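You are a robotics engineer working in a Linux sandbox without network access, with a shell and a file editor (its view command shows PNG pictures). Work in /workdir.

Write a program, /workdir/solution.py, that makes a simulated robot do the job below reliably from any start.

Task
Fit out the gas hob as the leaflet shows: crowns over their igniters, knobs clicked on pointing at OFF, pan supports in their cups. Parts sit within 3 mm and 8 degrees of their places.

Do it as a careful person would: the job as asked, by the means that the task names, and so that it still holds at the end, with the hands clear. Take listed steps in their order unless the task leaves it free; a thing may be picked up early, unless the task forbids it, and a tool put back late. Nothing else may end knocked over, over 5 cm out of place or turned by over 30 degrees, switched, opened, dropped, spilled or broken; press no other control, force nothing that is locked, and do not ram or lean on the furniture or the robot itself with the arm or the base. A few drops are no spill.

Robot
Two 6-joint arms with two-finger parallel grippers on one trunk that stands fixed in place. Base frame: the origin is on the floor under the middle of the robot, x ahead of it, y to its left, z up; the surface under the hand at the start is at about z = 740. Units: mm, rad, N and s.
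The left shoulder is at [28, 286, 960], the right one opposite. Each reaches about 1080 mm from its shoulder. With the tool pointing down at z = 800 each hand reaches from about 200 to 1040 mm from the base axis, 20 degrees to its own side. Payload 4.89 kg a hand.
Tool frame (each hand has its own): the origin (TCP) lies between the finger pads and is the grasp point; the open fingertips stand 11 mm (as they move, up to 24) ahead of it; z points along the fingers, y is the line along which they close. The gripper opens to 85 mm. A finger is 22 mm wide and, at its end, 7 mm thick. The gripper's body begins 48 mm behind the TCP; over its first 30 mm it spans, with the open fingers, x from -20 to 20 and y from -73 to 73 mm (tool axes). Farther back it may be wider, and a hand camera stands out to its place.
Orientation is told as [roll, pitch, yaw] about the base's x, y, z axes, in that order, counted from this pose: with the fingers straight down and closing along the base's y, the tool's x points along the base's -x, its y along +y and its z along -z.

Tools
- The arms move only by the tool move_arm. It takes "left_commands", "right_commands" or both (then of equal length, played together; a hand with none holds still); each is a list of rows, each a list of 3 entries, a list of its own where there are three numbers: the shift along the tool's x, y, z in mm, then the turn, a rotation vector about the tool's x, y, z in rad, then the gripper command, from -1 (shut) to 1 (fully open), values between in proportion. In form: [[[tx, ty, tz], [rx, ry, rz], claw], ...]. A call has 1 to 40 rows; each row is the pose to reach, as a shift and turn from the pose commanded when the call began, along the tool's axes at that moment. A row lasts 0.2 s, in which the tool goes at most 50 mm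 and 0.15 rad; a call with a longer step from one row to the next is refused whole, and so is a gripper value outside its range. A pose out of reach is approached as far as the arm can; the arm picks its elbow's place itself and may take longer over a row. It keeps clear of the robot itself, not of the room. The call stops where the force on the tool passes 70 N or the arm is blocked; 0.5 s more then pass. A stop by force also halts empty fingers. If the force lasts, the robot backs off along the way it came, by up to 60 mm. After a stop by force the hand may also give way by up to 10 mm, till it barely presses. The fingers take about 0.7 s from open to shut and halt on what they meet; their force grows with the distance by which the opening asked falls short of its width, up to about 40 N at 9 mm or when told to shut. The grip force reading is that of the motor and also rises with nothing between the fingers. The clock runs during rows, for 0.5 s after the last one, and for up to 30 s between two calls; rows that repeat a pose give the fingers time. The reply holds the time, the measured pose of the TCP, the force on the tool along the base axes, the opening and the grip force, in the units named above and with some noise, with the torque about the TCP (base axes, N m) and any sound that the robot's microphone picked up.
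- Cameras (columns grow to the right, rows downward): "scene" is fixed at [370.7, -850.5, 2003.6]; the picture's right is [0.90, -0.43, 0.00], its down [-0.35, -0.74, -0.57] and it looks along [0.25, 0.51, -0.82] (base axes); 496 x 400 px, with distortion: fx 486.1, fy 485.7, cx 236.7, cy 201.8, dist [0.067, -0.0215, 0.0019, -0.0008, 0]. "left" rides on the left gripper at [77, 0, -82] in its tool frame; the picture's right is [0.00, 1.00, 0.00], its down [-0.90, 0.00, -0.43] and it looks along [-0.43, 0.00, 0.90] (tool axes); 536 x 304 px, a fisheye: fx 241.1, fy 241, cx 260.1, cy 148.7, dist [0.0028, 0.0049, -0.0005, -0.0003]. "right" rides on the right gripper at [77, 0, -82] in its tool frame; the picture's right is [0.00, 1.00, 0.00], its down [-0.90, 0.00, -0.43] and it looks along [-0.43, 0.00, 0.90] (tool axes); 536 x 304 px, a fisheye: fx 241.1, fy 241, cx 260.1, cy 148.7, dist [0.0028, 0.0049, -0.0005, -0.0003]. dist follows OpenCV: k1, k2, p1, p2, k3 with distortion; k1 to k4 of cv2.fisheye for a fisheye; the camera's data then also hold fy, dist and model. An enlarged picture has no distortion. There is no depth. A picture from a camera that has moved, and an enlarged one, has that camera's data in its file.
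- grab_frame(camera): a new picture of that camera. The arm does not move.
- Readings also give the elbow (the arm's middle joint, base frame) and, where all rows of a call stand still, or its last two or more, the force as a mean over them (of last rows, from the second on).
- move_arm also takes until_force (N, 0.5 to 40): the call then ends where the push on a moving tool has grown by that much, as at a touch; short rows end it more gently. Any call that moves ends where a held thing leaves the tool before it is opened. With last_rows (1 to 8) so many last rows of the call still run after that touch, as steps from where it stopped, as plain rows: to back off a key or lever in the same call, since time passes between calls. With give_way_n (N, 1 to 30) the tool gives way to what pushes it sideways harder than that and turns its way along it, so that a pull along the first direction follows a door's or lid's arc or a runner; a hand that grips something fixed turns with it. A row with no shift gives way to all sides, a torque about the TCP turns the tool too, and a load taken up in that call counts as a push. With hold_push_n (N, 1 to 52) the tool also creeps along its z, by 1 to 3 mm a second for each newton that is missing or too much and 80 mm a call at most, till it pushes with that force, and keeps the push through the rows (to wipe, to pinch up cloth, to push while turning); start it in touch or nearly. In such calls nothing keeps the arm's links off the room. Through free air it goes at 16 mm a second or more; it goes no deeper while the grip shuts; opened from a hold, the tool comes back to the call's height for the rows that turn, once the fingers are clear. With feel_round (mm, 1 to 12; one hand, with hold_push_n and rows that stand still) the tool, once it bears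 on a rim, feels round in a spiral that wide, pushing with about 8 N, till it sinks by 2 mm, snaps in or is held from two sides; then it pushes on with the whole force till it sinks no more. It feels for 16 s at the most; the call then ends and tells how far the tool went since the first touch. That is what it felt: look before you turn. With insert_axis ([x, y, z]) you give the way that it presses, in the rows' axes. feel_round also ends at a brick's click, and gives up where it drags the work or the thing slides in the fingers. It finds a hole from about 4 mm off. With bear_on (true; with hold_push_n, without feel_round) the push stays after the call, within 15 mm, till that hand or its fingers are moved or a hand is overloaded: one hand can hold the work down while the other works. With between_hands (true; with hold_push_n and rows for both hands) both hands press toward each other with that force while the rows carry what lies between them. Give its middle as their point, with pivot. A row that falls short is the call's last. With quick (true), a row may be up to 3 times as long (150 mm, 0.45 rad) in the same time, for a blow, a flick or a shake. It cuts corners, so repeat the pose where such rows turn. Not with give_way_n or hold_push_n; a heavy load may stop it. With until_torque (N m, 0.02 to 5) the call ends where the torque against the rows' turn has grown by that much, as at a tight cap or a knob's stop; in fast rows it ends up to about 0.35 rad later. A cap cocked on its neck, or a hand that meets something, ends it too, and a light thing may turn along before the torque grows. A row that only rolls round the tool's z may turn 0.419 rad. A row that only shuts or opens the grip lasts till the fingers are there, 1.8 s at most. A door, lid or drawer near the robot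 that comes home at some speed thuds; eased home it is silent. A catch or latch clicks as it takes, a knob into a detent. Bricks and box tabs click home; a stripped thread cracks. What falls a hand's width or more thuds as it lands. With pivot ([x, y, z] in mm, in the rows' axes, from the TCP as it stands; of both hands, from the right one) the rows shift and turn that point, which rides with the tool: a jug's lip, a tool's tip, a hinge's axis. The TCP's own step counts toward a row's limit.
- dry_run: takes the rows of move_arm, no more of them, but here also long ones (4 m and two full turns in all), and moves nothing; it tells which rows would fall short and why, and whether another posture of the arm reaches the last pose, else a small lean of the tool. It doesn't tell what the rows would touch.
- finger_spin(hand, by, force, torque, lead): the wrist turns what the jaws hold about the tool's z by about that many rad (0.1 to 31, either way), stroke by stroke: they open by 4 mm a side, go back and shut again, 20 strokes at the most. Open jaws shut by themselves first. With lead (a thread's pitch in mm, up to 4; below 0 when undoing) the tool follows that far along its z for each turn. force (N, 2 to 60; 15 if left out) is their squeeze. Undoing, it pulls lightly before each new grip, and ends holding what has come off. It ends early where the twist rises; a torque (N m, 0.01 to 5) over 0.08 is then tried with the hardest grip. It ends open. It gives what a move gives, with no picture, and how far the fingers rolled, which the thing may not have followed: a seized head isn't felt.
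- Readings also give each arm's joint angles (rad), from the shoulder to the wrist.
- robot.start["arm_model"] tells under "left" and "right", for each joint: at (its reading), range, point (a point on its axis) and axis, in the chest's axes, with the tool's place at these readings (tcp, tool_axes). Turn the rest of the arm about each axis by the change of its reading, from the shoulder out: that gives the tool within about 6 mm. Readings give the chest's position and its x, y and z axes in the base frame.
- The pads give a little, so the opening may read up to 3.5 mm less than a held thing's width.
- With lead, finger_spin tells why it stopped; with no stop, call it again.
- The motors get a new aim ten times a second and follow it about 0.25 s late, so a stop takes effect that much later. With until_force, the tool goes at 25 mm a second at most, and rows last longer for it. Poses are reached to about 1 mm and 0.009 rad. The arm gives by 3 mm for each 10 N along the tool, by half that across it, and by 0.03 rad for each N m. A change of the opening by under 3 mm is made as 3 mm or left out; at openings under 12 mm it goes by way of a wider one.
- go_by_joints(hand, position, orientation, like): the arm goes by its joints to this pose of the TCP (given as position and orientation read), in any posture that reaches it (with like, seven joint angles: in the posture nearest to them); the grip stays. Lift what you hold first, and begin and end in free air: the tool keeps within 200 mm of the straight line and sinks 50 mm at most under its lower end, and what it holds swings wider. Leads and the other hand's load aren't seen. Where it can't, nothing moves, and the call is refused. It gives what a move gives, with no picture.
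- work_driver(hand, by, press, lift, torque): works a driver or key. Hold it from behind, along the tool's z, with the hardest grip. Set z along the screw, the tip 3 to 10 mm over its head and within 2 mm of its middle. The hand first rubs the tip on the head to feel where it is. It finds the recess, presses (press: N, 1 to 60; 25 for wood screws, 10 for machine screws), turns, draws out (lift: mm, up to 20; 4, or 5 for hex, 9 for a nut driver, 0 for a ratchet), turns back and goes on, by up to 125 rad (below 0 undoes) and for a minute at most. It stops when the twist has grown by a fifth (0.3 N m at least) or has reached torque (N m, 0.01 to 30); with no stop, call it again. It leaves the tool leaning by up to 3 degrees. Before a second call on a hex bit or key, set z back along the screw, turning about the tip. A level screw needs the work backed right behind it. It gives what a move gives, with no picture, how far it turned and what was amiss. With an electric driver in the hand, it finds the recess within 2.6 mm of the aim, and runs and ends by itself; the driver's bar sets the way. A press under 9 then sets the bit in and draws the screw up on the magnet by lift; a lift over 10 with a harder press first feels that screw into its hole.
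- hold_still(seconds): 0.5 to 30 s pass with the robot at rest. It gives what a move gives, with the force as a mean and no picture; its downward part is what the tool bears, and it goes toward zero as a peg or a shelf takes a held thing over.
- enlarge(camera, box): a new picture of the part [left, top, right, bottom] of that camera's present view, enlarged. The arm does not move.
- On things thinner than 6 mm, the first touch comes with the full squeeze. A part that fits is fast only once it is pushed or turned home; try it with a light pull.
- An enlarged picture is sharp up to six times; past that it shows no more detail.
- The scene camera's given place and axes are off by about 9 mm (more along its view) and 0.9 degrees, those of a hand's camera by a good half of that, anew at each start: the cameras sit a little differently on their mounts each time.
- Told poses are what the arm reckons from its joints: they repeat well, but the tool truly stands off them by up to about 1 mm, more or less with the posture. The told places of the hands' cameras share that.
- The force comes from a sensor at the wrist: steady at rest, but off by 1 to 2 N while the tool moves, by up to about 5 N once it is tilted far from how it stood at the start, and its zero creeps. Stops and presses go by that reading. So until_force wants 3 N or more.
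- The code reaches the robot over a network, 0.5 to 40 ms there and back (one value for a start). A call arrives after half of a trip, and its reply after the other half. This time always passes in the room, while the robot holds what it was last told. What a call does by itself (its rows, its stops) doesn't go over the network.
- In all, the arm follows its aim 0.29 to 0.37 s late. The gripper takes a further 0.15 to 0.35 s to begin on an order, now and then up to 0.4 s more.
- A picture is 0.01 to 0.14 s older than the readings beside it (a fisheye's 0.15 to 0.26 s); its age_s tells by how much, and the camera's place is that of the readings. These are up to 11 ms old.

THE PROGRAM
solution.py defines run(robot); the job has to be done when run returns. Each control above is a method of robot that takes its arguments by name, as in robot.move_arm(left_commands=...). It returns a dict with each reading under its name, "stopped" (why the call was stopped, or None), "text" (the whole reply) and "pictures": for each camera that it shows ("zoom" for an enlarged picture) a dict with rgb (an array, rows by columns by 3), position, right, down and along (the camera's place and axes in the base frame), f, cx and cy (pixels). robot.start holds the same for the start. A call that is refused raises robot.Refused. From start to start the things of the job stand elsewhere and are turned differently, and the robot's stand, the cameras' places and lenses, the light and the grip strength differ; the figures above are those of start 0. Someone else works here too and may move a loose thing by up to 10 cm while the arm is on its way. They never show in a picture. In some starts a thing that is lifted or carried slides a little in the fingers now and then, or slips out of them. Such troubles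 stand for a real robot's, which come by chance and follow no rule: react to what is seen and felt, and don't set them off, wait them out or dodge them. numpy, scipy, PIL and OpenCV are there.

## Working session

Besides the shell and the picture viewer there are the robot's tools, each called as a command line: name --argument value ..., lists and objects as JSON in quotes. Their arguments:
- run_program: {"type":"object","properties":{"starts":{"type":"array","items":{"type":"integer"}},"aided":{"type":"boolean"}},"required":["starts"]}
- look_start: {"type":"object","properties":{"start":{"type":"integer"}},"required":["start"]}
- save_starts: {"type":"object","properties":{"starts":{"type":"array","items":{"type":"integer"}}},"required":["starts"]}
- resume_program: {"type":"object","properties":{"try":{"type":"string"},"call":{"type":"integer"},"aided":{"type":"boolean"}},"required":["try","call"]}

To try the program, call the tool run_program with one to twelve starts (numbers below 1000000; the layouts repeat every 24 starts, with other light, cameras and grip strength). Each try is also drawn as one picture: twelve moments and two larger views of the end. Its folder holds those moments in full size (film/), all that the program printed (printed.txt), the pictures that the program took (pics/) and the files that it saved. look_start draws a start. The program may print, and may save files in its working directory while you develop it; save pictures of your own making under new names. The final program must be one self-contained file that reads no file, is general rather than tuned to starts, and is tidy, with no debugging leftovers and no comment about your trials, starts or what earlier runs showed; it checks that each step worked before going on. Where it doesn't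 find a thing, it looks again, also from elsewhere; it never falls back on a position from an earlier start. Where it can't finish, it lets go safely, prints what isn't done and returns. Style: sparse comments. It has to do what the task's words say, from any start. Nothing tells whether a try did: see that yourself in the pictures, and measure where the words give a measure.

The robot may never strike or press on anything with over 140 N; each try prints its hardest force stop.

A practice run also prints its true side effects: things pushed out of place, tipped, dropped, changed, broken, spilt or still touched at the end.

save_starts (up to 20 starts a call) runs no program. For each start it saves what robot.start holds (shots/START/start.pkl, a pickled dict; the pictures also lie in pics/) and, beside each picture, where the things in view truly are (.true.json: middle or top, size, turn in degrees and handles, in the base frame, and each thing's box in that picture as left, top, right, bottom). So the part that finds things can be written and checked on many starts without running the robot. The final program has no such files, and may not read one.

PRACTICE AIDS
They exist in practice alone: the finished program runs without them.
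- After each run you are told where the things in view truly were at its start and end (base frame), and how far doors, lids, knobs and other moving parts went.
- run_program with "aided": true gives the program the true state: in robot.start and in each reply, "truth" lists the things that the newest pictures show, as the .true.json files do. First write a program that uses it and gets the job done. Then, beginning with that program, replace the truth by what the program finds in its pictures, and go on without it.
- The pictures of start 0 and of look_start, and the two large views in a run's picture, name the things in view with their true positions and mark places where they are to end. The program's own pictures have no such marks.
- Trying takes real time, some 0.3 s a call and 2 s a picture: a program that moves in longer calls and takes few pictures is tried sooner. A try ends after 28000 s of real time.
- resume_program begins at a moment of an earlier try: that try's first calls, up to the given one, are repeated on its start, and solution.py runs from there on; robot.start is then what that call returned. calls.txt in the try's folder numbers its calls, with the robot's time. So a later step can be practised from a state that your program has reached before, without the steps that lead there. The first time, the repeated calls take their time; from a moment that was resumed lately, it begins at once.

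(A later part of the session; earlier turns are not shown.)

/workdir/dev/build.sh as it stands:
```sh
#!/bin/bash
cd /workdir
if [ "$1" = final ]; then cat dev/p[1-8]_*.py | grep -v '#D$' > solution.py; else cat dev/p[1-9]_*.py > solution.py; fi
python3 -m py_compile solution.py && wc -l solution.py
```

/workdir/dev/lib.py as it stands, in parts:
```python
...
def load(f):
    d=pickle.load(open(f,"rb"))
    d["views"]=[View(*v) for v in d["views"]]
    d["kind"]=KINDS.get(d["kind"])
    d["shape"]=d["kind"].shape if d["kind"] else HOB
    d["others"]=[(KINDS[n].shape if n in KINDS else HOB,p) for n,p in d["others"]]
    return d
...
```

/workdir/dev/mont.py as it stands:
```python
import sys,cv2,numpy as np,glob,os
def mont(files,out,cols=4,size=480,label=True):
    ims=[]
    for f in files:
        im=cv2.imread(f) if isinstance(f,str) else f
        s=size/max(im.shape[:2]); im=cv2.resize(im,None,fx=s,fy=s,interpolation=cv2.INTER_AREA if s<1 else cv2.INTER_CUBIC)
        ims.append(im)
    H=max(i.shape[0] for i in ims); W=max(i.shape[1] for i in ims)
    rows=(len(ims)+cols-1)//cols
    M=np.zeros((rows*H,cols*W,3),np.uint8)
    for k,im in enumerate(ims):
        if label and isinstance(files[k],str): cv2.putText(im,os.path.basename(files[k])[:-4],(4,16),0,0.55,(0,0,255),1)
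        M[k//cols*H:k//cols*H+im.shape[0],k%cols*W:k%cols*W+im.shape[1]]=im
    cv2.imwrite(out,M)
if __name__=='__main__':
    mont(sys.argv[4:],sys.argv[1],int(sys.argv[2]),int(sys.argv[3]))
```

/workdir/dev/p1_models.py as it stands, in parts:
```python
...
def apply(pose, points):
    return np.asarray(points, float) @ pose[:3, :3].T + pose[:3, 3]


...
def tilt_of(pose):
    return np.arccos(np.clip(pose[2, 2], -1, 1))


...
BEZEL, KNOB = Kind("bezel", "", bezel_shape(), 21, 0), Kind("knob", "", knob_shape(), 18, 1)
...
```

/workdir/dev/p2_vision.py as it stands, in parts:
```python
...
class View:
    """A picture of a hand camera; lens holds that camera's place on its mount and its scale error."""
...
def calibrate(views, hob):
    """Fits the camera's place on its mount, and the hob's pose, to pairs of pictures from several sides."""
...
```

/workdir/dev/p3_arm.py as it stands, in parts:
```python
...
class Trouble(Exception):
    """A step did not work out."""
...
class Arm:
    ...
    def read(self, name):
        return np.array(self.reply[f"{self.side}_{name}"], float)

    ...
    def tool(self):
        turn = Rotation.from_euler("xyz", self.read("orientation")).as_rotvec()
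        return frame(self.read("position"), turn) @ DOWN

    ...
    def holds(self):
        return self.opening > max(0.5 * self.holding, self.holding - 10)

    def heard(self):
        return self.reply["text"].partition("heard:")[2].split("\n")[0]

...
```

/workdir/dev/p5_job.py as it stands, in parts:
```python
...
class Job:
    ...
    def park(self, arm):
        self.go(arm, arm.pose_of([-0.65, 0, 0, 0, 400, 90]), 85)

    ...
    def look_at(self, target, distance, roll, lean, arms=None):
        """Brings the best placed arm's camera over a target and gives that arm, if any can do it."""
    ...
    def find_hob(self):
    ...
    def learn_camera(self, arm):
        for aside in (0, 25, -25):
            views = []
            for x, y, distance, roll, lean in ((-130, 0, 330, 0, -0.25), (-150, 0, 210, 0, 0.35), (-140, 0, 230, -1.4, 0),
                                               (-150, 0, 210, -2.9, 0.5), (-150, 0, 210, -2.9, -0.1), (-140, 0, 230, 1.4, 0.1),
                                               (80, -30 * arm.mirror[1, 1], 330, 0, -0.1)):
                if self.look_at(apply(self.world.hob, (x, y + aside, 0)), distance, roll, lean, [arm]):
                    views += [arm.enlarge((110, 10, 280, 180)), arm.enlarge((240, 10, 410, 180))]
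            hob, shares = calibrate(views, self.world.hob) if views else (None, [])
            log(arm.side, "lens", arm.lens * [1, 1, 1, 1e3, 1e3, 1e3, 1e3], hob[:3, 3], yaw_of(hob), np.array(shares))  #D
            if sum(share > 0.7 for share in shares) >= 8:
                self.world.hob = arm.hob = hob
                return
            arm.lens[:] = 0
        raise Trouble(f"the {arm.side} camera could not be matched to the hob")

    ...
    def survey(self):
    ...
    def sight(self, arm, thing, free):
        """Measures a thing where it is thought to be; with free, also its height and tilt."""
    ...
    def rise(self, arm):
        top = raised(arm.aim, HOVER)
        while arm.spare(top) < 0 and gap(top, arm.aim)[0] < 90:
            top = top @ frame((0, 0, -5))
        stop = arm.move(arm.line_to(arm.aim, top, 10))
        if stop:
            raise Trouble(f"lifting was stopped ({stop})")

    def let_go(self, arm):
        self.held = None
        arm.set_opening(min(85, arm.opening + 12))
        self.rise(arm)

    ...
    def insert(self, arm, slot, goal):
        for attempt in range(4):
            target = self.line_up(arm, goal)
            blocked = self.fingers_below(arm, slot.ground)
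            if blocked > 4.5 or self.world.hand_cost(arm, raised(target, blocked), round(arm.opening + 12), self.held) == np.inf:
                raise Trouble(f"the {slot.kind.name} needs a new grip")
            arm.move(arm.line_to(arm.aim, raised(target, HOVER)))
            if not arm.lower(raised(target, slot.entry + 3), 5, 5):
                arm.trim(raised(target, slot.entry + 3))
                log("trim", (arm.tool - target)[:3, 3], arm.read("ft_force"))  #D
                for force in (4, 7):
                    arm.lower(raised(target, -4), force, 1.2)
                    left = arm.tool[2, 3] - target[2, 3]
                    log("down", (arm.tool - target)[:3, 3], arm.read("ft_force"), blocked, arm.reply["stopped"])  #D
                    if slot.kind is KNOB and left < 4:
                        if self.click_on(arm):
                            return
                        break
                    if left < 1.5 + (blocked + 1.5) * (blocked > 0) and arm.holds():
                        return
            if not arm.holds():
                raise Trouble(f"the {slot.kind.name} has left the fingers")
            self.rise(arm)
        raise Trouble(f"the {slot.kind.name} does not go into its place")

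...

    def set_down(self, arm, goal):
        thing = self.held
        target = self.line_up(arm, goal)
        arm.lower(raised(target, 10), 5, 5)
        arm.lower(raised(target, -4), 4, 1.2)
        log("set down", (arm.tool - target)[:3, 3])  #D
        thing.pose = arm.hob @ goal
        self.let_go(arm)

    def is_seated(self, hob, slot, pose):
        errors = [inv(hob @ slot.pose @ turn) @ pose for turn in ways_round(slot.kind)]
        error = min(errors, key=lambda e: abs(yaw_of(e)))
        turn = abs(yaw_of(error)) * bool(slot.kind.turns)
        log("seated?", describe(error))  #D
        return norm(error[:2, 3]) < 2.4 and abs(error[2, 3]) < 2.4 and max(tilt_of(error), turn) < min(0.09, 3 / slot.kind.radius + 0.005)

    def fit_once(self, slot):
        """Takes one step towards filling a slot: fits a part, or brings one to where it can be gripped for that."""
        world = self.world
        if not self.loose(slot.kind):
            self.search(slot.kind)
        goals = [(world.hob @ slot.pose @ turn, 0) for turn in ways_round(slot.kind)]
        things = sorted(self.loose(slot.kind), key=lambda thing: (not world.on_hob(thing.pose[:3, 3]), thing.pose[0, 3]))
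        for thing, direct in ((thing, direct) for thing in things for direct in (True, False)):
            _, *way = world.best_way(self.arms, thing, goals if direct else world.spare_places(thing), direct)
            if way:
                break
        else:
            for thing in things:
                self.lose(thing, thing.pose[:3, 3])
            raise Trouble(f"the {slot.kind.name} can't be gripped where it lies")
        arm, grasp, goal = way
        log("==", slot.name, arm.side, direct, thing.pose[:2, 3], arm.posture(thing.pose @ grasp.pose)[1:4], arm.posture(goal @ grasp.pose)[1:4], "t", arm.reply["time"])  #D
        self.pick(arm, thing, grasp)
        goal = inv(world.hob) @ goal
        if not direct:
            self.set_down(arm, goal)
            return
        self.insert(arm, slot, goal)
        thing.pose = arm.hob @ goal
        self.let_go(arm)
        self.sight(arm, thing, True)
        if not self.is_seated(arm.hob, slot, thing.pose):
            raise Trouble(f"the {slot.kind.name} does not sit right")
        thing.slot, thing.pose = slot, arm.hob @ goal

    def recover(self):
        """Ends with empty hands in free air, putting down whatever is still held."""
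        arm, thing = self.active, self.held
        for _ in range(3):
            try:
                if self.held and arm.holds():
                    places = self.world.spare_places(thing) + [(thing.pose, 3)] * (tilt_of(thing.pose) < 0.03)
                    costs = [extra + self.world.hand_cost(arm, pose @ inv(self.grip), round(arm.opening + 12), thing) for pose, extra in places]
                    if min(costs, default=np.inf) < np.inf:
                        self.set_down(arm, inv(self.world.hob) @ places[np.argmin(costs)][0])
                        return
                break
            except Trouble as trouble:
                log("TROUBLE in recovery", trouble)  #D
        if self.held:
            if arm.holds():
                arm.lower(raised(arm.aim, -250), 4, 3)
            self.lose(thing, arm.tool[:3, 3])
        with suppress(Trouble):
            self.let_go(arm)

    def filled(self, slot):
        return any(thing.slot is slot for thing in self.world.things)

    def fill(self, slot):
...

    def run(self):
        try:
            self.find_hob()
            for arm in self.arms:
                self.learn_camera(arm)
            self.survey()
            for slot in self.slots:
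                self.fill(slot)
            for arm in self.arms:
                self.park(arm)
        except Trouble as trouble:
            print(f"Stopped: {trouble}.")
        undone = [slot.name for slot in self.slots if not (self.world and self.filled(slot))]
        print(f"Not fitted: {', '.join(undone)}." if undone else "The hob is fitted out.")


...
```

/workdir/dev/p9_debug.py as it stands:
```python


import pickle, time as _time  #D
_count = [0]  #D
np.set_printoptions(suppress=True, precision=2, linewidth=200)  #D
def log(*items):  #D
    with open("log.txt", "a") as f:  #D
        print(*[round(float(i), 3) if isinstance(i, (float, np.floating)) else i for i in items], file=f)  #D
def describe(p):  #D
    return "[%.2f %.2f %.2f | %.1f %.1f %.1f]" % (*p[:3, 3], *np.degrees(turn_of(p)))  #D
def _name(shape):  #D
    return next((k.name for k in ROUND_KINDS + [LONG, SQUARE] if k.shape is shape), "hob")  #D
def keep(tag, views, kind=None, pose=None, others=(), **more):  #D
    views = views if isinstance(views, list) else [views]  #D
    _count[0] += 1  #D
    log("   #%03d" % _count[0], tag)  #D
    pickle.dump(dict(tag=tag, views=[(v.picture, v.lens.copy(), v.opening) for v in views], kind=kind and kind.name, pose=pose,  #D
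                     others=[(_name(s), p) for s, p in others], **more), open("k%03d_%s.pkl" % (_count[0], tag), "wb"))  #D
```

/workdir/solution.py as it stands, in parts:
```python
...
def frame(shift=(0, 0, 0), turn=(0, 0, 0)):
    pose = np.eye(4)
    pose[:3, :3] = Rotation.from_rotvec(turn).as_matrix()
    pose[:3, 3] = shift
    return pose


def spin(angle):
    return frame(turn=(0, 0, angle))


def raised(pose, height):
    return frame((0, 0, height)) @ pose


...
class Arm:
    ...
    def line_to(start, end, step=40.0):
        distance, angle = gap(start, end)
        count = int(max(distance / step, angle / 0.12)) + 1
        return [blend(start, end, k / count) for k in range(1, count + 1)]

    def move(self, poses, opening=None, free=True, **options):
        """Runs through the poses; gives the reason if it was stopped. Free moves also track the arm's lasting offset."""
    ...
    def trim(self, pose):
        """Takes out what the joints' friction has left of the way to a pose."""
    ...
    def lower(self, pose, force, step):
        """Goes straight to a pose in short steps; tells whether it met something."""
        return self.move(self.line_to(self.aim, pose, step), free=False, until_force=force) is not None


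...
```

```bash
cd /workdir; cat dev/lib.py | head -40; cat dev/fitpar.py | head -30; cat > /tmp/a.py <<'EOF'
exec(open("/workdir/dev/lib.py").read())
import glob
for s in range(4):
    out=[]
    for f in sorted(glob.glob(f"/workdir/runs/011_start{s}/k*_held.pkl")):
        d=pickle.load(open(f,"rb"))
        v=View(*d["views"][0])
        g=inv(v.tool)@d["pose"]
        top = apply(g,(0,0,18))
        side = "L" if v.lens[1]==pickle.load(open(sorted(glob.glob(f"/workdir/runs/011_start{s}/k*_survey.pkl"))[0],"rb"))["views"][0][1][1] else "R"
        if d["kind"]!="knob" or len([o for o in out if o[0]=="knob"])<3:
            out.append((d["kind"],side,np.round(top,2), f[-12:-9]))
    print(s); [print("  ",*o) for o in out]
EOF
python3 /tmp/a.py
```

```text
import sys, pickle, json, glob, time, os
src = "".join(open(f"/workdir/dev/{n}").read() for n in sorted(os.listdir("/workdir/dev")) if n[0]=="p" and n[1].isdigit())
exec(compile(src, "solution", "exec"))
sys.path.insert(0,"/workdir/dev")
from mont import mont
def bgr(p): return cv2.cvtColor(np.asarray(p["rgb"] if isinstance(p,dict) else p.picture["rgb"],np.uint8),cv2.COLOR_RGB2BGR)
def truth(S):
    out=[]
    for f in glob.glob(f"/workdir/shots/{S}/pics/*.true.json"):
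        d=json.load(open(f))
        if isinstance(d,dict):
            d=[v for v in d.values() if isinstance(v,list)][0]
        for t in d:
            if not any(t["centre"]==o["centre"] for o in out): out.append(t)
    return out
np.set_printoptions(suppress=True,precision=3,linewidth=160)
KINDS={k.name:k for k in ROUND_KINDS+[LONG,SQUARE]}
def load(f):
    d=pickle.load(open(f,"rb"))
    d["views"]=[View(*v) for v in d["views"]]
    d["kind"]=KINDS.get(d["kind"])
    d["shape"]=d["kind"].shape if d["kind"] else HOB
    d["others"]=[(KINDS[n].shape if n in KINDS else HOB,p) for n,p in d["others"]]
    return d
def overlay(view,shape=None,pose=None,others=(),size=536,text=None):
    im=bgr(view); s=size/max(im.shape[:2]); im=cv2.resize(im,None,fx=s,fy=s,interpolation=cv2.INTER_CUBIC)
    if pose is not None:
        pts,_,px,n,sg=view.edges(shape,pose,others)
        if len(pts):
            near=max(1.0,0.35*view.pixels_per_mm(pose,pts)); o,st=view.nearest_edges(px,n,sg,1.5*near)
            for q,g in zip(px,(np.abs(o)<near)&(st>0.18)):
                cv2.circle(im,tuple(np.rint(((q+.5)*s-.5)*8).astype(int)),10,(0,200,0) if g else (255,0,255),-1,cv2.LINE_AA,3)
    if text: cv2.putText(im,text,(4,16),0,0.55,(0,0,255),1)
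    return im
exec(open("/workdir/dev/lib.py").read())
from scipy.optimize import minimize
L5={"left":np.array((-4.27,5.67,2.56,.0059,-.0031,-.0038,-.003)),"right":np.array((0.53,-0.27,11.04,-.0013,-.0022,.004,.004))}
def K(n,run="008"): return load(glob.glob(f"/workdir/runs/{run}*/k{n:03d}_*.pkl")[0])
def cost(shape,items):
    c=[]
    for views,pose,others in items:
        for v in views:
            pts,_,px,n,sg=v.edges(shape,pose,others)
            if len(pts)<5: continue
            s=v.pixels_per_mm(pose,pts); o,st=v.nearest_edges(px,n,sg,max(1.5,1.2*s))
            e=np.where(st>0.15,o/s,9); c.append(np.mean(1-np.exp(-(e/0.4)**2)))
    return np.mean(c)
def fit(build,x0,items,spread,rounds=3):
    x=np.array(x0,float)
    for r in range(rounds):
        sh=build(*x)
        items=[(v,settle(v,sh,p,spread,(1.5,0.8,0.5),o),o) for v,p,o in items]
        c=cost(sh,items)
        for k in range(len(x)):
            for d in (0.6,0.3,0.12):
                for s in (1,-1):
                    while True:
                        y=x.copy(); y[k]+=s*d; cy=cost(build(*y),items)
                        if cy<c-1e-4: x,c=y,cy
                        else: break
        print(x.round(2),round(c,3),flush=True)
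    return build(*x),items
0
   large crown R [-0.05  0.17 17.  ] 022
   large crown R [-0.13  0.17 17.19] 023
   medium crown R [ 2.28  0.13 15.7 ] 026
   small crown R [ 0.96  0.17 15.84] 029
   large cap R [0.64 0.15 4.78] 032
   medium cap R [ 0.49  0.1  11.08] 035
   small cap R [-0.92  0.24  9.35] 038
   bezel R [0.58 0.12 5.08] 041
   bezel R [-0.21  0.09  5.35] 044
   bezel R [-0.81  0.13  6.71] 047
   knob L [-1.12  0.02 19.87] 050
   knob L [-1.02  0.03 19.91] 052
   knob L [-1.03  0.02 19.98] 054
   long support L [-18.46  -0.04  43.79] 117
   square support R [-37.54   0.11  39.67] 124
1
   large crown R [ 0.42 -0.03 10.85] 053
   large crown R [ 0.24 -0.03 17.52] 054
   large crown R [ 0.44 -0.04 17.1 ] 055
   medium crown R [ 1.63 -0.08 15.4 ] 076
   small crown R [ 0.38 -0.07 16.54] 079
   large cap R [ 0.42 -0.1   4.41] 082
   medium cap R [ 0.24  0.01 11.27] 085
   small cap R [-0.11 -0.09  9.52] 091
   bezel R [-0.68 -0.08  4.82] 094
   bezel R [ 0.2  -0.09  5.26] 097
   bezel R [ 3.21  0.23 13.1 ] 100
   knob L [ 0.41 -0.27 20.48] 103
   knob L [ 0.33 -0.27 20.5 ] 104
   knob L [ 0.32 -0.27 20.52] 105
2
   large crown R [ 0.84 -0.07 10.25] 022
   medium crown R [ 0.43 -0.06 15.97] 025
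   small crown R [-0.49 -0.01 16.49] 028
   large cap R [ 0.93 -0.05  5.18] 031
   medium cap R [ 0.48 -0.07 10.35] 034
   small cap R [ 0.74 -0.03 10.41] 037
   bezel R [0.39 0.02 5.62] 040
   bezel R [ 0.37 -0.07  5.55] 043
   bezel R [ 2.96 -0.28 13.18] 046
   knob L [-0.3   0.16 20.32] 049
   knob L [-0.23  0.18 20.1 ] 050
   knob L [-0.54  0.18 19.32] 052
   long support L [-19.99   0.08  38.24] 124
   square support R [-36.92   0.04  40.08] 127
3
   large crown R [ 0.71 -0.11  9.62] 022
   medium crown R [ 0.8  -0.13 16.27] 025
   small crown R [ 0.63  0.03 15.36] 028
   large cap R [-0.59 -0.11  4.8 ] 031
   medium cap R [ 0.96  0.04 13.69] 034
   small cap R [-0.08 -0.04 13.77] 037
   bezel R [-0.03 -0.08  5.75] 040
   bezel R [ 1.99  0.03 10.31] 044
   bezel R [ 0.69 -0.17  5.75] 049
   knob L [-0.54 -0.74 20.54] 052
   knob L [-0.73 -0.78 20.67] 053
   knob L [-0.75 -0.78 20.71] 054
```

```bash
cd /workdir; cat > dev/x2.py <<'EOF'

def run(robot):
    L = Arm(robot, "left")
    L.claw = -1
    top = L.tool
    def show(name):
        extra = [l for l in L.reply["text"].split("\n") if not l.startswith(("left_", "right_", "chest", "time"))]
        log(name, "t", L.reply["time"], (L.tool - top)[:3, 3] + (-1.15, 1, 16), L.read("ft_force"), describe(inv(top) @ L.tool)[-14:], extra, L.reply["stopped"])
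    def probe(dx, dy, yaw, rows, **options):
        p = frame((dx + 1.15, dy - 1, 0)) @ top @ spin(yaw)
        L.move([p] * 2, free=False)
        L.trim(p)
        L.lower(raised(p, -20), 4, 1.2)
        show(f"--- {dx} {dy} {yaw} {options}")
        L.move([L.aim] * rows, free=False, **options)
        L.aim = L.tool
        show("pushed")
        L.move([L.aim] * 6, free=False, hold_push_n=2)
        L.aim = L.tool
        show("eased")
        L.move(L.line_to(L.aim, raised(L.aim, 4), 2), free=False)
        show("pulled")
        L.move(L.line_to(L.aim, raised(L.aim, top[2, 3] - L.aim[2, 3]), 2), free=False)
        show("up")
        L.aim = L.tool
    probe(-2, 2, 0, 8, hold_push_n=18)
    probe(2, 2, 0, 8, hold_push_n=18)
    probe(-2, 2, 0, 8, hold_push_n=15, give_way_n=2)
    probe(-2, 2, 0, 2, hold_push_n=18, feel_round=4)
    probe(2, 2, 0, 2, hold_push_n=18, feel_round=4)
    probe(3, -3, 0, 2, hold_push_n=18, feel_round=5)
    probe(-1, 0, 0.1, 2, hold_push_n=18, feel_round=4)
    probe(1, 1, 0, 2, hold_push_n=50, feel_round=4)
    probe(0, 0, 0, 2, hold_push_n=50, feel_round=4)
EOF
cat dev/p[1-4]_*.py dev/p9_debug.py dev/x2.py > solution.py
```

```text
(no output)
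```

resume_program --try "011_start3" --call 273 --aided true

```text
start 3: the program ran to its end; ended at 670 s after 70 calls; force stops 0; side effects: hob knob0 is still touched; picture: runs/013_start3/film.png
truly, at the start (base frame, mm): small burner crown middle [712.0, -273.0, 750.0], turned 43.0 degrees; small burner cap middle [1069.0, -265.0, 747.0], turned 97.0 degrees; medium burner crown middle [783.0, -362.0, 750.0], turned -13.0 degrees; medium burner cap middle [773.0, -508.0, 747.0], turned 146.0 degrees; large burner crown middle [673.0, -526.0, 750.0], turned -158.0 degrees; large burner cap middle [879.0, -353.0, 747.0], turned 83.0 degrees; knob bezel middle [817.0, -255.0, 744.0], turned 20.0 degrees; knob bezel middle [922.0, -473.0, 744.0], turned 169.0 degrees; knob bezel middle [1072.0, -338.0, 744.0], turned 132.0 degrees; long pan support middle [663.0, 424.0, 763.0], turned -99.0 degrees; square pan support middle [561.0, -340.0, 763.0], turned -96.0 degrees; hob knob middle [892.0, 302.0, 754.0], turned -89.0 degrees; hob knob middle [939.0, 366.0, 754.0], turned 56.0 degrees; hob knob middle [1010.0, 376.0, 754.0], turned 156.0 degrees
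truly, at the end (base frame, mm): small burner crown middle [671.0, 123.0, 793.0], turned -90.0 degrees; small burner cap middle [679.0, 122.0, 803.0], turned -153.0 degrees; medium burner crown middle [845.0, 123.0, 793.0], turned -90.0 degrees; medium burner cap middle [852.0, 123.0, 803.0], turned 39.0 degrees; large burner crown middle [785.0, -93.0, 793.0], turned -90.0 degrees; large burner cap middle [792.0, -93.0, 803.0], turned 42.0 degrees; knob bezel middle [540.0, 90.0, 786.0], turned -40.0 degrees; knob bezel middle [540.0, -60.0, 786.0], turned -148.0 degrees; knob bezel middle [540.0, 15.0, 786.0], turned -27.0 degrees; long pan support middle [663.0, 424.0, 763.0], turned -99.0 degrees; square pan support middle [561.0, -340.0, 763.0], turned -96.0 degrees; hob knob middle [541.0, 90.0, 824.0], turned -90.0 degrees; hob knob middle [939.0, 366.0, 754.0], turned 56.0 degrees; hob knob middle [1010.0, 376.0, 754.0], turned 156.0 degrees
```

```bash
cd /workdir; cat runs/013_start3/log.txt | cut -c1-420
```

```text
--- -2 2 0 {'hold_push_n': 18} t 549.5 [-1.05  1.8  10.9 ] [ 0.7 -1.1  0.1]  0.1 0.0 -0.0] ["left joints allow a turn about the tool's z of: [3.316, -2.618]", "stopped in row 7 (left hand): the force on the tool changed by as much as was asked; the commanded pose now lies on the row's line, as far along as the tool got"] stopped in row 7 (left hand): the force on the tool changed by as much as was asked; the commande
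pushed t 551.9 [-0.15  0.5   1.2 ] [ 0.5 -3.2 13.4]  0.3 -0.2 0.1] ["left joints allow a turn about the tool's z of: [3.316, -2.618]"] None
eased t 553.8 [-0.05  0.5   1.4 ] [ 3.  -4.6  2.3] 0.3 -0.2 -0.0] ["left joints allow a turn about the tool's z of: [3.316, -2.618]"] None
pulled t 555.1 [-0.25  0.7   3.9 ] [ 4.  -5.5 -2.5]  0.4 -0.2 0.1] ["left joints allow a turn about the tool's z of: [3.316, -2.618]"] None
up t 557.0 [-1.85  2.4  14.4 ] [ 0.  -0.3 -0.3]  -0.1 0.1 0.0] ["left joints allow a turn about the tool's z of: [3.316, -2.618]"] None
--- 2 2 0 {'hold_push_n': 18} t 560.9 [ 1.65  1.8  11.4 ] [-0.3 -0.4  0.4] | 0.1 0.1 0.0] ["left joints allow a turn about the tool's z of: [3.316, -2.618]", "stopped in row 7 (left hand): the force on the tool changed by as much as was asked; the commanded pose now lies on the row's line, as far along as the tool got"] stopped in row 7 (left hand): the force on the tool changed by as much as was asked; the commanded
pushed t 563.2 [ 1.35  1.3  10.7 ] [-6.4  0.4 17.4] | 0.2 0.3 0.1] ["left joints allow a turn about the tool's z of: [3.316, -2.618]"] None
eased t 565.1 [ 1.35  1.3  10.7 ] [-3.1 -1.4  3.1] | 0.2 0.2 0.1] ["left joints allow a turn about the tool's z of: [3.316, -2.618]"] None
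pulled t 566.5 [ 2.45  2.3  14.4 ] [ 0.2 -0.3 -0.1]  0.0 0.0 -0.0] ["left joints allow a turn about the tool's z of: [3.316, -2.618]"] None
up t 567.4 [ 2.35  2.2  15.2 ] [-0.2  0.  -0.2]  0.0 0.0 -0.0] ["left joints allow a turn about the tool's z of: [3.316, -2.618]"] None
--- -2 2 0 {'hold_push_n': 15, 'give_way_n': 2} t 570.6 [-1.25  1.4  10.7 ] [ 0.7 -0.6  0.4]  0.1 0.0 -0.0] ["left joints allow a turn about the tool's z of: [3.316, -2.618]", "stopped in row 8 (left hand): the force on the tool changed by as much as was asked; the commanded pose now lies on the row's line, as far along as the tool got"] stopped in row 8 (left hand): the force on the tool changed by as much as was as
pushed t 572.9 [-0.15  0.4   1.1 ] [-0.4 -0.6 13.8] 0.2 -0.1 -0.0] ["left joints allow a turn about the tool's z of: [3.316, -2.618]"] None
eased t 574.8 [-0.35  0.3   1.4 ] [ 3.5 -1.   1.9] 0.1 -0.2 -0.0] ["left joints allow a turn about the tool's z of: [3.316, -2.618]"] None
pulled t 576.1 [-0.45  0.3   4.  ] [ 4.8 -1.9 -2.2] 0.1 -0.2 -0.0] ["left joints allow a turn about the tool's z of: [3.316, -2.618]"] None
up t 578.0 [-1.05  1.4  15.1 ] [-0.1 -0.5 -0.3]  -0.1 0.1 0.0] ["left joints allow a turn about the tool's z of: [3.316, -2.618]"] None
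--- -2 2 0 {'hold_push_n': 18, 'feel_round': 4} t 582.9 [-1.45  1.4  10.8 ] [ 0.6 -0.4  0.4] 0.1 -0.1 -0.0] ["left joints allow a turn about the tool's z of: [3.316, -2.618]", "stopped in row 8 (left hand): the force on the tool changed by as much as was asked; the commanded pose now lies on the row's line, as far along as the tool got"] stopped in row 8 (left hand): the force on the tool changed by as much as was as
pushed t 586.4 [ 0.45  0.   -0.1 ] [-0.1 -0.2  2.8]  0.5 0.2 -0.0] ["left joints allow a turn about the tool's z of: [3.316, -2.618]", 'the left tool went since the first touch: [1.1, -0.4, -10.0]', 'heard: snap', 'stopped in row 2 (left hand): it sank and bears again, or is held from two sides; the commanded pose is now the measured one'] stopped in row 2 (left hand): it sank and bears again, or is held from two sid
eased t 588.3 [ 0.45  0.   -0.1 ] [-0.7  0.1  3. ]  0.5 0.1 -0.0] ["left joints allow a turn about the tool's z of: [3.316, -2.618]"] None
pulled t 589.6 [ 0.45  0.1  -0.1 ] [ 0.4 -0.6 -8.3]  0.5 0.1 -0.0] ["left joints allow a turn about the tool's z of: [3.316, -2.618]"] None
up t 591.8 [ 0.65  0.8  15.4 ] [ 0.3  0.1 -0.3]  0.5 0.1 -0.0] ["left joints allow a turn about the tool's z of: [3.316, -2.618]", 'heard: pop'] None
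--- 2 2 0 {'hold_push_n': 18, 'feel_round': 4} t 594.8 [ 1.85  1.5  11.  ] [-0.6 -0.4  0.2] | 0.1 0.1 0.0] ["left joints allow a turn about the tool's z of: [3.316, -2.618]", "stopped in row 7 (left hand): the force on the tool changed by as much as was asked; the commanded pose now lies on the row's line, as far along as the tool got"] stopped in row 7 (left hand): the force on the tool changed by as much as was ask
pushed t 599.2 [ 0.35  0.3  -0.2 ] [-0.2 -0.3  3. ] | 0.3 0.3 0.1] ["left joints allow a turn about the tool's z of: [3.316, -2.618]", 'the left tool went since the first touch: [-1.5, -1.3, -11.2]', 'heard: snap', 'stopped in row 2 (left hand): it sank and bears again, or is held from two sides; the commanded pose is now the measured one'] stopped in row 2 (left hand): it sank and bears again, or is held from two si
eased t 601.1 [ 0.35  0.3  -0.2 ] [-0.2  0.2  3.2] | 0.3 0.3 0.1] ["left joints allow a turn about the tool's z of: [3.316, -2.618]"] None
pulled t 602.4 [ 0.35  0.3  -0.2 ] [ 0.9 -0.5 -8.3] | 0.3 0.3 0.1] ["left joints allow a turn about the tool's z of: [3.316, -2.618]"] None
up t 604.5 [ 1.05  0.6  15.4 ] [-0.4 -0.1 -0.3] | 0.3 0.3 0.1] ["left joints allow a turn about the tool's z of: [3.316, -2.618]", 'heard: pop'] None
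--- 3 -3 0 {'hold_push_n': 18, 'feel_round': 5} t 611.1 [ 3.25 -3.3  11.7 ] [ 0.2 -0.2  0.9]  0.1 0.0 -0.0] ["left joints allow a turn about the tool's z of: [3.316, -2.618]", "stopped in row 7 (left hand): the force on the tool changed by as much as was asked; the commanded pose now lies on the row's line, as far along as the tool got"] stopped in row 7 (left hand): the force on the tool changed by as much as was as
pushed t 617.3 [ 0.55  0.1  -0.4 ] [-0.1  0.1  1.3] | 0.2 0.2 0.0] ["left joints allow a turn about the tool's z of: [3.316, -2.618]", 'the left tool went since the first touch: [-2.9, 3.6, -12.0]', 'heard: snap', 'stopped in row 2 (left hand): it sank and bears again, or is held from two sides; the commanded pose is now the measured one'] stopped in row 2 (left hand): it sank and bears again, or is held from two sid
eased t 619.2 [ 0.55  0.1  -0.4 ] [0.1 0.3 0.2] | 0.2 0.2 0.0] ["left joints allow a turn about the tool's z of: [3.316, -2.618]"] None
pulled t 620.5 [ 0.55  0.1  -0.4 ] [ 0.5 -0.6 -8.8] | 0.2 0.2 0.0] ["left joints allow a turn about the tool's z of: [3.316, -2.618]"] None
up t 622.6 [ 0.85  0.1  15.5 ] [ 0.2  0.1 -0.3] | 0.2 0.3 0.0] ["left joints allow a turn about the tool's z of: [3.316, -2.618]", 'heard: pop'] None
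--- -1 0 0.1 {'hold_push_n': 18, 'feel_round': 4} t 629.6 [-0.35 -0.3   9.4 ] [ 0.7 -0.3  0.1] -0.2 -0.3 5.7] ["left joints allow a turn about the tool's z of: [3.316, -2.793]", "stopped in row 9 (left hand): the force on the tool changed by as much as was asked; the commanded pose now lies on the row's line, as far along as the tool got"] stopped in row 9 (left hand): the force on the tool changed by as much as was 
pushed t 632.2 [ 0.45  0.2  -0.3 ] [ 0.6 -0.7  2. ] | 0.1 0.0 5.7] ["left joints allow a turn about the tool's z of: [3.316, -2.793]", 'the left tool went since the first touch: [0.7, 0.7, -9.4]', 'heard: snap', 'stopped in row 2 (left hand): it sank and bears again, or is held from two sides; the commanded pose is now the measured one'] stopped in row 2 (left hand): it sank and bears again, or is held from two sides
eased t 634.1 [ 0.45  0.2  -0.3 ] [-0.5 -0.2  3.2] | 0.1 0.0 5.7] ["left joints allow a turn about the tool's z of: [3.316, -2.793]"] None
pulled t 635.4 [ 0.45  0.2  -0.3 ] [ 0.6 -1.1 -8.3] | 0.1 0.0 5.7] ["left joints allow a turn about the tool's z of: [3.316, -2.793]"] None
up t 637.5 [ 0.55  0.4  15.3 ] [-0.2 -0.2 -0.4] | 0.1 0.0 5.7] ["left joints allow a turn about the tool's z of: [3.316, -2.793]", 'heard: pop'] None
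--- 1 1 0 {'hold_push_n': 50, 'feel_round': 4} t 640.9 [0.75 0.4  9.4 ] [-0.8 -0.3  0.6] | 0.1 0.2 0.0] ["left joints allow a turn about the tool's z of: [3.316, -2.618]", "stopped in row 9 (left hand): the force on the tool changed by as much as was asked; the commanded pose now lies on the row's line, as far along as the tool got"] stopped in row 9 (left hand): the force on the tool changed by as much as was asked;
pushed t 645.3 [ 0.25  0.2  -0.3 ] [ 0.3 -0.1  3. ]  0.1 0.0 -0.0] ["left joints allow a turn about the tool's z of: [3.316, -2.618]", 'the left tool went since the first touch: [-0.6, -0.4, -9.5]', 'heard: snap', 'stopped in row 2 (left hand): it sank and bears again, or is held from two sides; the commanded pose is now the measured one'] stopped in row 2 (left hand): it sank and bears again, or is held from two sid
eased t 647.2 [ 0.25  0.2  -0.3 ] [0.  0.1 3. ]  0.1 0.0 -0.0] ["left joints allow a turn about the tool's z of: [3.316, -2.618]"] None
pulled t 648.5 [ 0.25  0.2  -0.2 ] [ 0.9 -0.7 -8.4]  0.1 0.0 -0.0] ["left joints allow a turn about the tool's z of: [3.316, -2.618]"] None
up t 650.6 [ 0.75  0.1  15.3 ] [-0.1 -0.3 -0.4]  0.1 0.0 -0.0] ["left joints allow a turn about the tool's z of: [3.316, -2.618]", 'heard: pop'] None
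--- 0 0 0 {'hold_push_n': 50, 'feel_round': 4} t 655.4 [ 0.45 -0.2   0.9 ] [0.2 0.2 0.5]  0.1 0.0 -0.0] ["left joints allow a turn about the tool's z of: [3.316, -2.618]", "stopped in row 15 (left hand): the force on the tool changed by as much as was asked; the commanded pose now lies on the row's line, as far along as the tool got"] stopped in row 15 (left hand): the force on the tool changed by as much as was aske
pushed t 664.7 [ 0.45  0.1  -0.4 ] [1.1 0.5 1.3] -0.1 0.0 -0.1] ["left joints allow a turn about the tool's z of: [3.316, -2.618]", 'the left tool went since the first touch: [-0.1, -0.1, -1.3]', 'heard: snap', 'stopped in row 2 (left hand): it sank and bears again, or is held from two sides; the commanded pose is now the measured one'] stopped in row 2 (left hand): it sank and bears again, or is held from two sides;
eased t 666.6 [ 0.45  0.1  -0.4 ] [-2.6 -1.6  2.6] -0.1 0.1 -0.1] ["left joints allow a turn about the tool's z of: [3.316, -2.618]"] None
pulled t 668.0 [ 0.45  0.1  -0.4 ] [ 1.1 -0.6 -8.7] -0.1 0.0 -0.1] ["left joints allow a turn about the tool's z of: [3.316, -2.618]"] None
up t 670.1 [ 1.05  0.1  14.8 ] [-0.2  0.  -0.7] 0.3 -0.2 -0.1] ["left joints allow a turn about the tool's z of: [3.316, -2.618]", 'heard: pop'] None
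```

```bash
cd /workdir; cat dev/show.py; python3 dev/show.py 011_start3 2 600 52 51
```

```text
exec(open("/workdir/dev/lib.py").read())
run,cols,size=sys.argv[1],int(sys.argv[2]),int(sys.argv[3])
ims=[]
for n in sys.argv[4:]:
    f=glob.glob(f"/workdir/runs/{run}*/k{int(n):03d}_*.pkl")[0]
    d=load(f)
    for v in d["views"]: ims.append(overlay(v,d["shape"],d["pose"],d["others"],size,os.path.basename(f)[:-4]))
mont(ims,"/workdir/v/a.png",cols,size)
```

View /workdir/v/a.png

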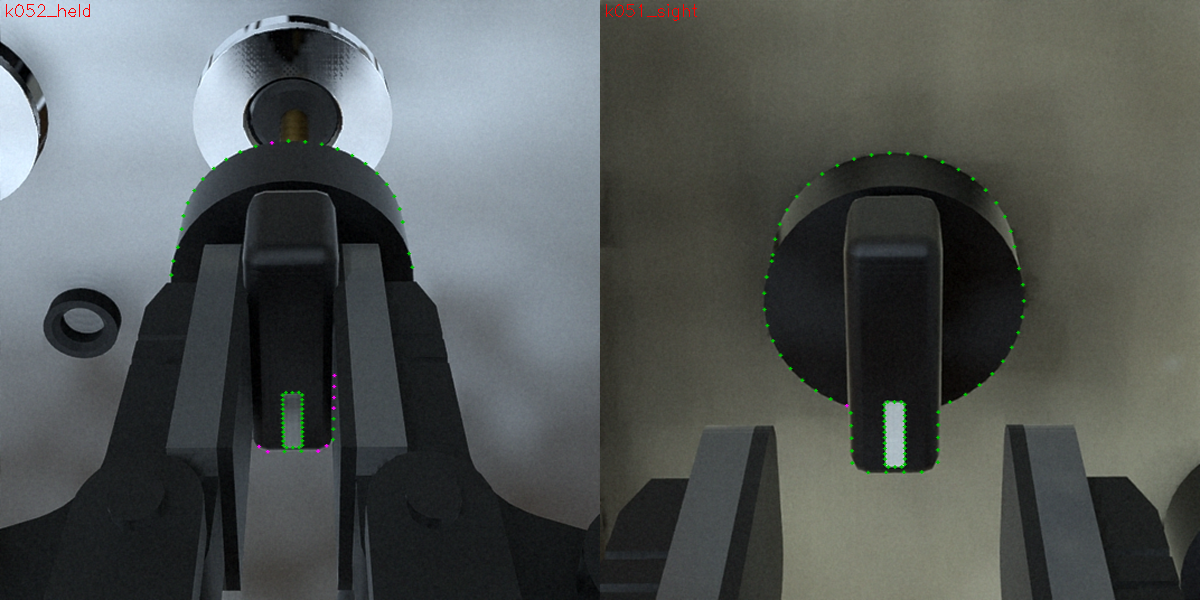

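```bash
cd /workdir; ls runs/011_start3/pics | head -70 | tr '\n' ' '; cat runs/011_start3/pics/007_zoom.json; sed -n '1,50p' runs/011_start3/calls.txt | tr '\n' ';'
```

```text
000_left.json 000_left.png 000_right.json 000_right.png 000_scene.json 000_scene.png 001_right.json 001_right.png 002_left.json 002_left.png 003_right.json 003_right.png 004_left.json 004_left.png 008_zoom.json 008_zoom.png 009_zoom.json 009_zoom.png 011_zoom.json 011_zoom.png 012_zoom.json 012_zoom.png 015_zoom.json 015_zoom.png 016_zoom.json 016_zoom.png 019_zoom.json 019_zoom.png 020_zoom.json 020_zoom.png 022_zoom.json 022_zoom.png 023_zoom.json 023_zoom.png 027_zoom.json 027_zoom.png 028_zoom.json 028_zoom.png 031_zoom.json 031_zoom.png 032_zoom.json 032_zoom.png 037_zoom.json 037_zoom.png 038_zoom.json 038_zoom.png 040_zoom.json 040_zoom.png 041_zoom.json 041_zoom.png 044_zoom.json 044_zoom.png 045_zoom.json 045_zoom.png 048_zoom.json 048_zoom.png 049_zoom.json 049_zoom.png 051_zoom.json 051_zoom.png 052_zoom.json 052_zoom.png 056_zoom.json 056_zoom.png 057_zoom.json 057_zoom.png 060_zoom.json 060_zoom.png 061_zoom.json 061_zoom.png 1 0.0 s grab_frame;2 0.1 s grab_frame;3 0.1 s grab_frame;4 0.3 s grab_frame;5 5.0 s move_arm;6 9.7 s move_arm;7 9.7 s enlarge;8 9.8 s enlarge;9 13.1 s move_arm;10 13.1 s enlarge;11 13.2 s enlarge;12 18.1 s move_arm;13 18.2 s enlarge;14 18.2 s enlarge;15 23.8 s move_arm;16 23.8 s enlarge;17 23.8 s enlarge;18 26.6 s move_arm;19 26.6 s enlarge;20 26.6 s enlarge;21 33.2 s move_arm;22 37.5 s move_arm;23 37.5 s enlarge;24 37.6 s enlarge;25 42.8 s move_arm;26 42.8 s enlarge;27 42.9 s enlarge;28 53.6 s move_arm;29 61.2 s move_arm;30 61.2 s enlarge;31 61.2 s enlarge;32 64.6 s move_arm;33 64.6 s enlarge;34 64.6 s enlarge;35 69.6 s move_arm;36 69.6 s enlarge;37 69.7 s enlarge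;38 75.2 s move_arm;39 75.2 s enlarge;40 75.3 s enlarge;41 78.0 s move_arm;42 78.0 s enlarge;43 78.1 s enlarge;44 84.6 s move_arm;45 88.9 s move_arm;46 88.9 s enlarge;47 89.0 s enlarge;48 94.2 s move_arm;49 94.2 s enlarge;50 94.2 s enlarge;cat: runs/011_start3/pics/007_zoom.json: No such file or directory
```

```bash
cd /workdir; python3 - <<'EOF'
import re
p="dev/p5_job.py"; s=open(p).read()
def rep(a,b,n=1):
    global s
    assert s.count(a)==n,(a,s.count(a))
    s=s.replace(a,b)
rep('''            hob, shares = calibrate(views''','''            keep("cal", views, hob=self.world.hob)  #D
            hob, shares = calibrate(views''')
rep('''        stop = arm.move(arm.line_to(arm.aim, top, 10))
        if stop:
            raise Trouble(f"lifting was stopped ({stop})")
''','''        stop = arm.move(arm.line_to(arm.aim, top, 10)) and arm.move(arm.line_to(arm.aim, top, 5))
        if stop:
            raise Trouble(f"lifting was stopped ({stop})")
''')
a=s.index("                for force in (4, 7):"); b=s.index("    def set_down")
s=s[:a]+'''                if self.click_on(arm, target) if slot.kind is KNOB else self.ease_in(arm, target, blocked):
                    return
            if not arm.holds():
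                raise Trouble(f"the {slot.kind.name} has left the fingers")
            self.rise(arm)
        raise Trouble(f"the {slot.kind.name} does not go into its place")

    @staticmethod
    def ease_in(arm, target, blocked):
        for force in (4, 7):
            arm.lower(raised(target, -4), force, 1.2)
            log("down", (arm.tool - target)[:3, 3], arm.read("ft_force"), blocked)  #D
            if arm.tool[2, 3] - target[2, 3] < 1.5 + (blocked + 1.5) * (blocked > 0):
                return arm.holds()
        return False

    @staticmethod
    def click_on(arm, target):
        """Feels a knob onto its spindle and pushes it home; where no snap is heard, a light pull has to prove it."""
        arm.lower(raised(target, -4), 4, 1.2)
        log("down", (arm.tool - target)[:3, 3], arm.read("ft_force"))  #D
        for _ in range(2):
            arm.move([arm.aim] * 2, free=False, hold_push_n=52, feel_round=4)
            snapped = "snap" in arm.heard()
            log("push", (arm.tool - target)[:3, 3], arm.read("ft_force"), arm.heard(), arm.reply["stopped"][-80:] if arm.reply["stopped"] else None)  #D
            if arm.read("ft_force")[2] > 8:
                arm.move([arm.aim] * 6, free=False, hold_push_n=2)
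            arm.aim = home = arm.tool
            if home[2, 3] - target[2, 3] > 3 or not arm.holds():
                return False
            if snapped:
                return True
            arm.move(arm.line_to(home, raised(home, 3.5), 2), free=False)
            if arm.tool[2, 3] - home[2, 3] < 0.6:
                arm.move([home], free=False)
                return True
        return False

'''+s[b:]
rep('''        thing.pose = arm.hob @ goal
        self.let_go(arm)
        self.sight(arm, thing, True)
        if not self.is_seated(arm.hob, slot, thing.pose):
            raise Trouble(f"the {slot.kind.name} does not sit right")
        thing.slot, thing.pose = slot, arm.hob @ goal
''','''        thing.slot, thing.pose = slot, arm.hob @ goal
        self.let_go(arm)
        self.check(arm, thing)

    def check(self, arm, thing):
        """Looks whether a fitted part sits right; if not, it counts as loose again."""
        slot, fitted, thing.slot = thing.slot, thing.pose, None
        self.sight(arm, thing, True)
        if not self.is_seated(arm.hob, slot, thing.pose):
            raise Trouble(f"the {slot.kind.name} does not sit right")
        thing.slot, thing.pose = slot, fitted

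    def inspect(self, slots):
        """Looks again at the fitted parts that are still in sight."""
        for slot in slots:
            thing = self.filled(slot)
            covered = slot.kind.family in ("crown", "bezel") and any(slot in other.after for other in self.slots if self.filled(other))
            if thing and not covered:
                with suppress(Trouble):
                    arm = self.look_at(apply(thing.pose, (0, 0, 15)), 190 + 0.6 * slot.kind.radius, 0, 0)
                    log("inspect", slot.name, arm and arm.side)  #D
                    if arm:
                        self.check(arm, thing)
''')
rep("[(thing.pose, 3)] * (tilt_of(thing.pose) < 0.03)","[(thing.pose, 3)] * bool(tilt_of(thing.pose) < 0.03)")
rep('''        return any(thing.slot is slot for thing in self.world.things)''','''        return next((thing for thing in self.world.things if thing.slot is slot), None)''')
a=s.index("    def run(self):"); b=s.index("\n\ndef run(robot)")
s=s[:a]+'''    def work(self):
        self.find_hob()
        for arm in self.arms:
            self.learn_camera(arm)
        self.survey()
        parts, supports = self.slots[:-2], self.slots[-2:]
        for stage, watched in ((parts, supports[0].after + supports[1].after), (supports, self.slots)):
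            for _ in range(2):
                for slot in stage:
                    self.fill(slot)
                done = [slot for slot in stage if self.filled(slot)]
                self.inspect(watched)
                if all(map(self.filled, done)):
                    break

    def run(self):
        try:
            self.work()
        except Exception as trouble:
            import traceback; log("CRASH", traceback.format_exc())  #D
            print(f"Stopped: {trouble}.")
            if self.active:
                self.recover()
        for arm in self.arms if self.world else ():
            with suppress(Trouble):
                self.park(arm)
        undone = [slot.name for slot in self.slots if not (self.world and self.filled(slot))]
        print(f"Not fitted: {', '.join(undone)}." if undone else "The hob is fitted out.")
'''+s[b:]
open(p,"w").write(s)
EOF
dev/build.sh
```

```text
1498 solution.py
```

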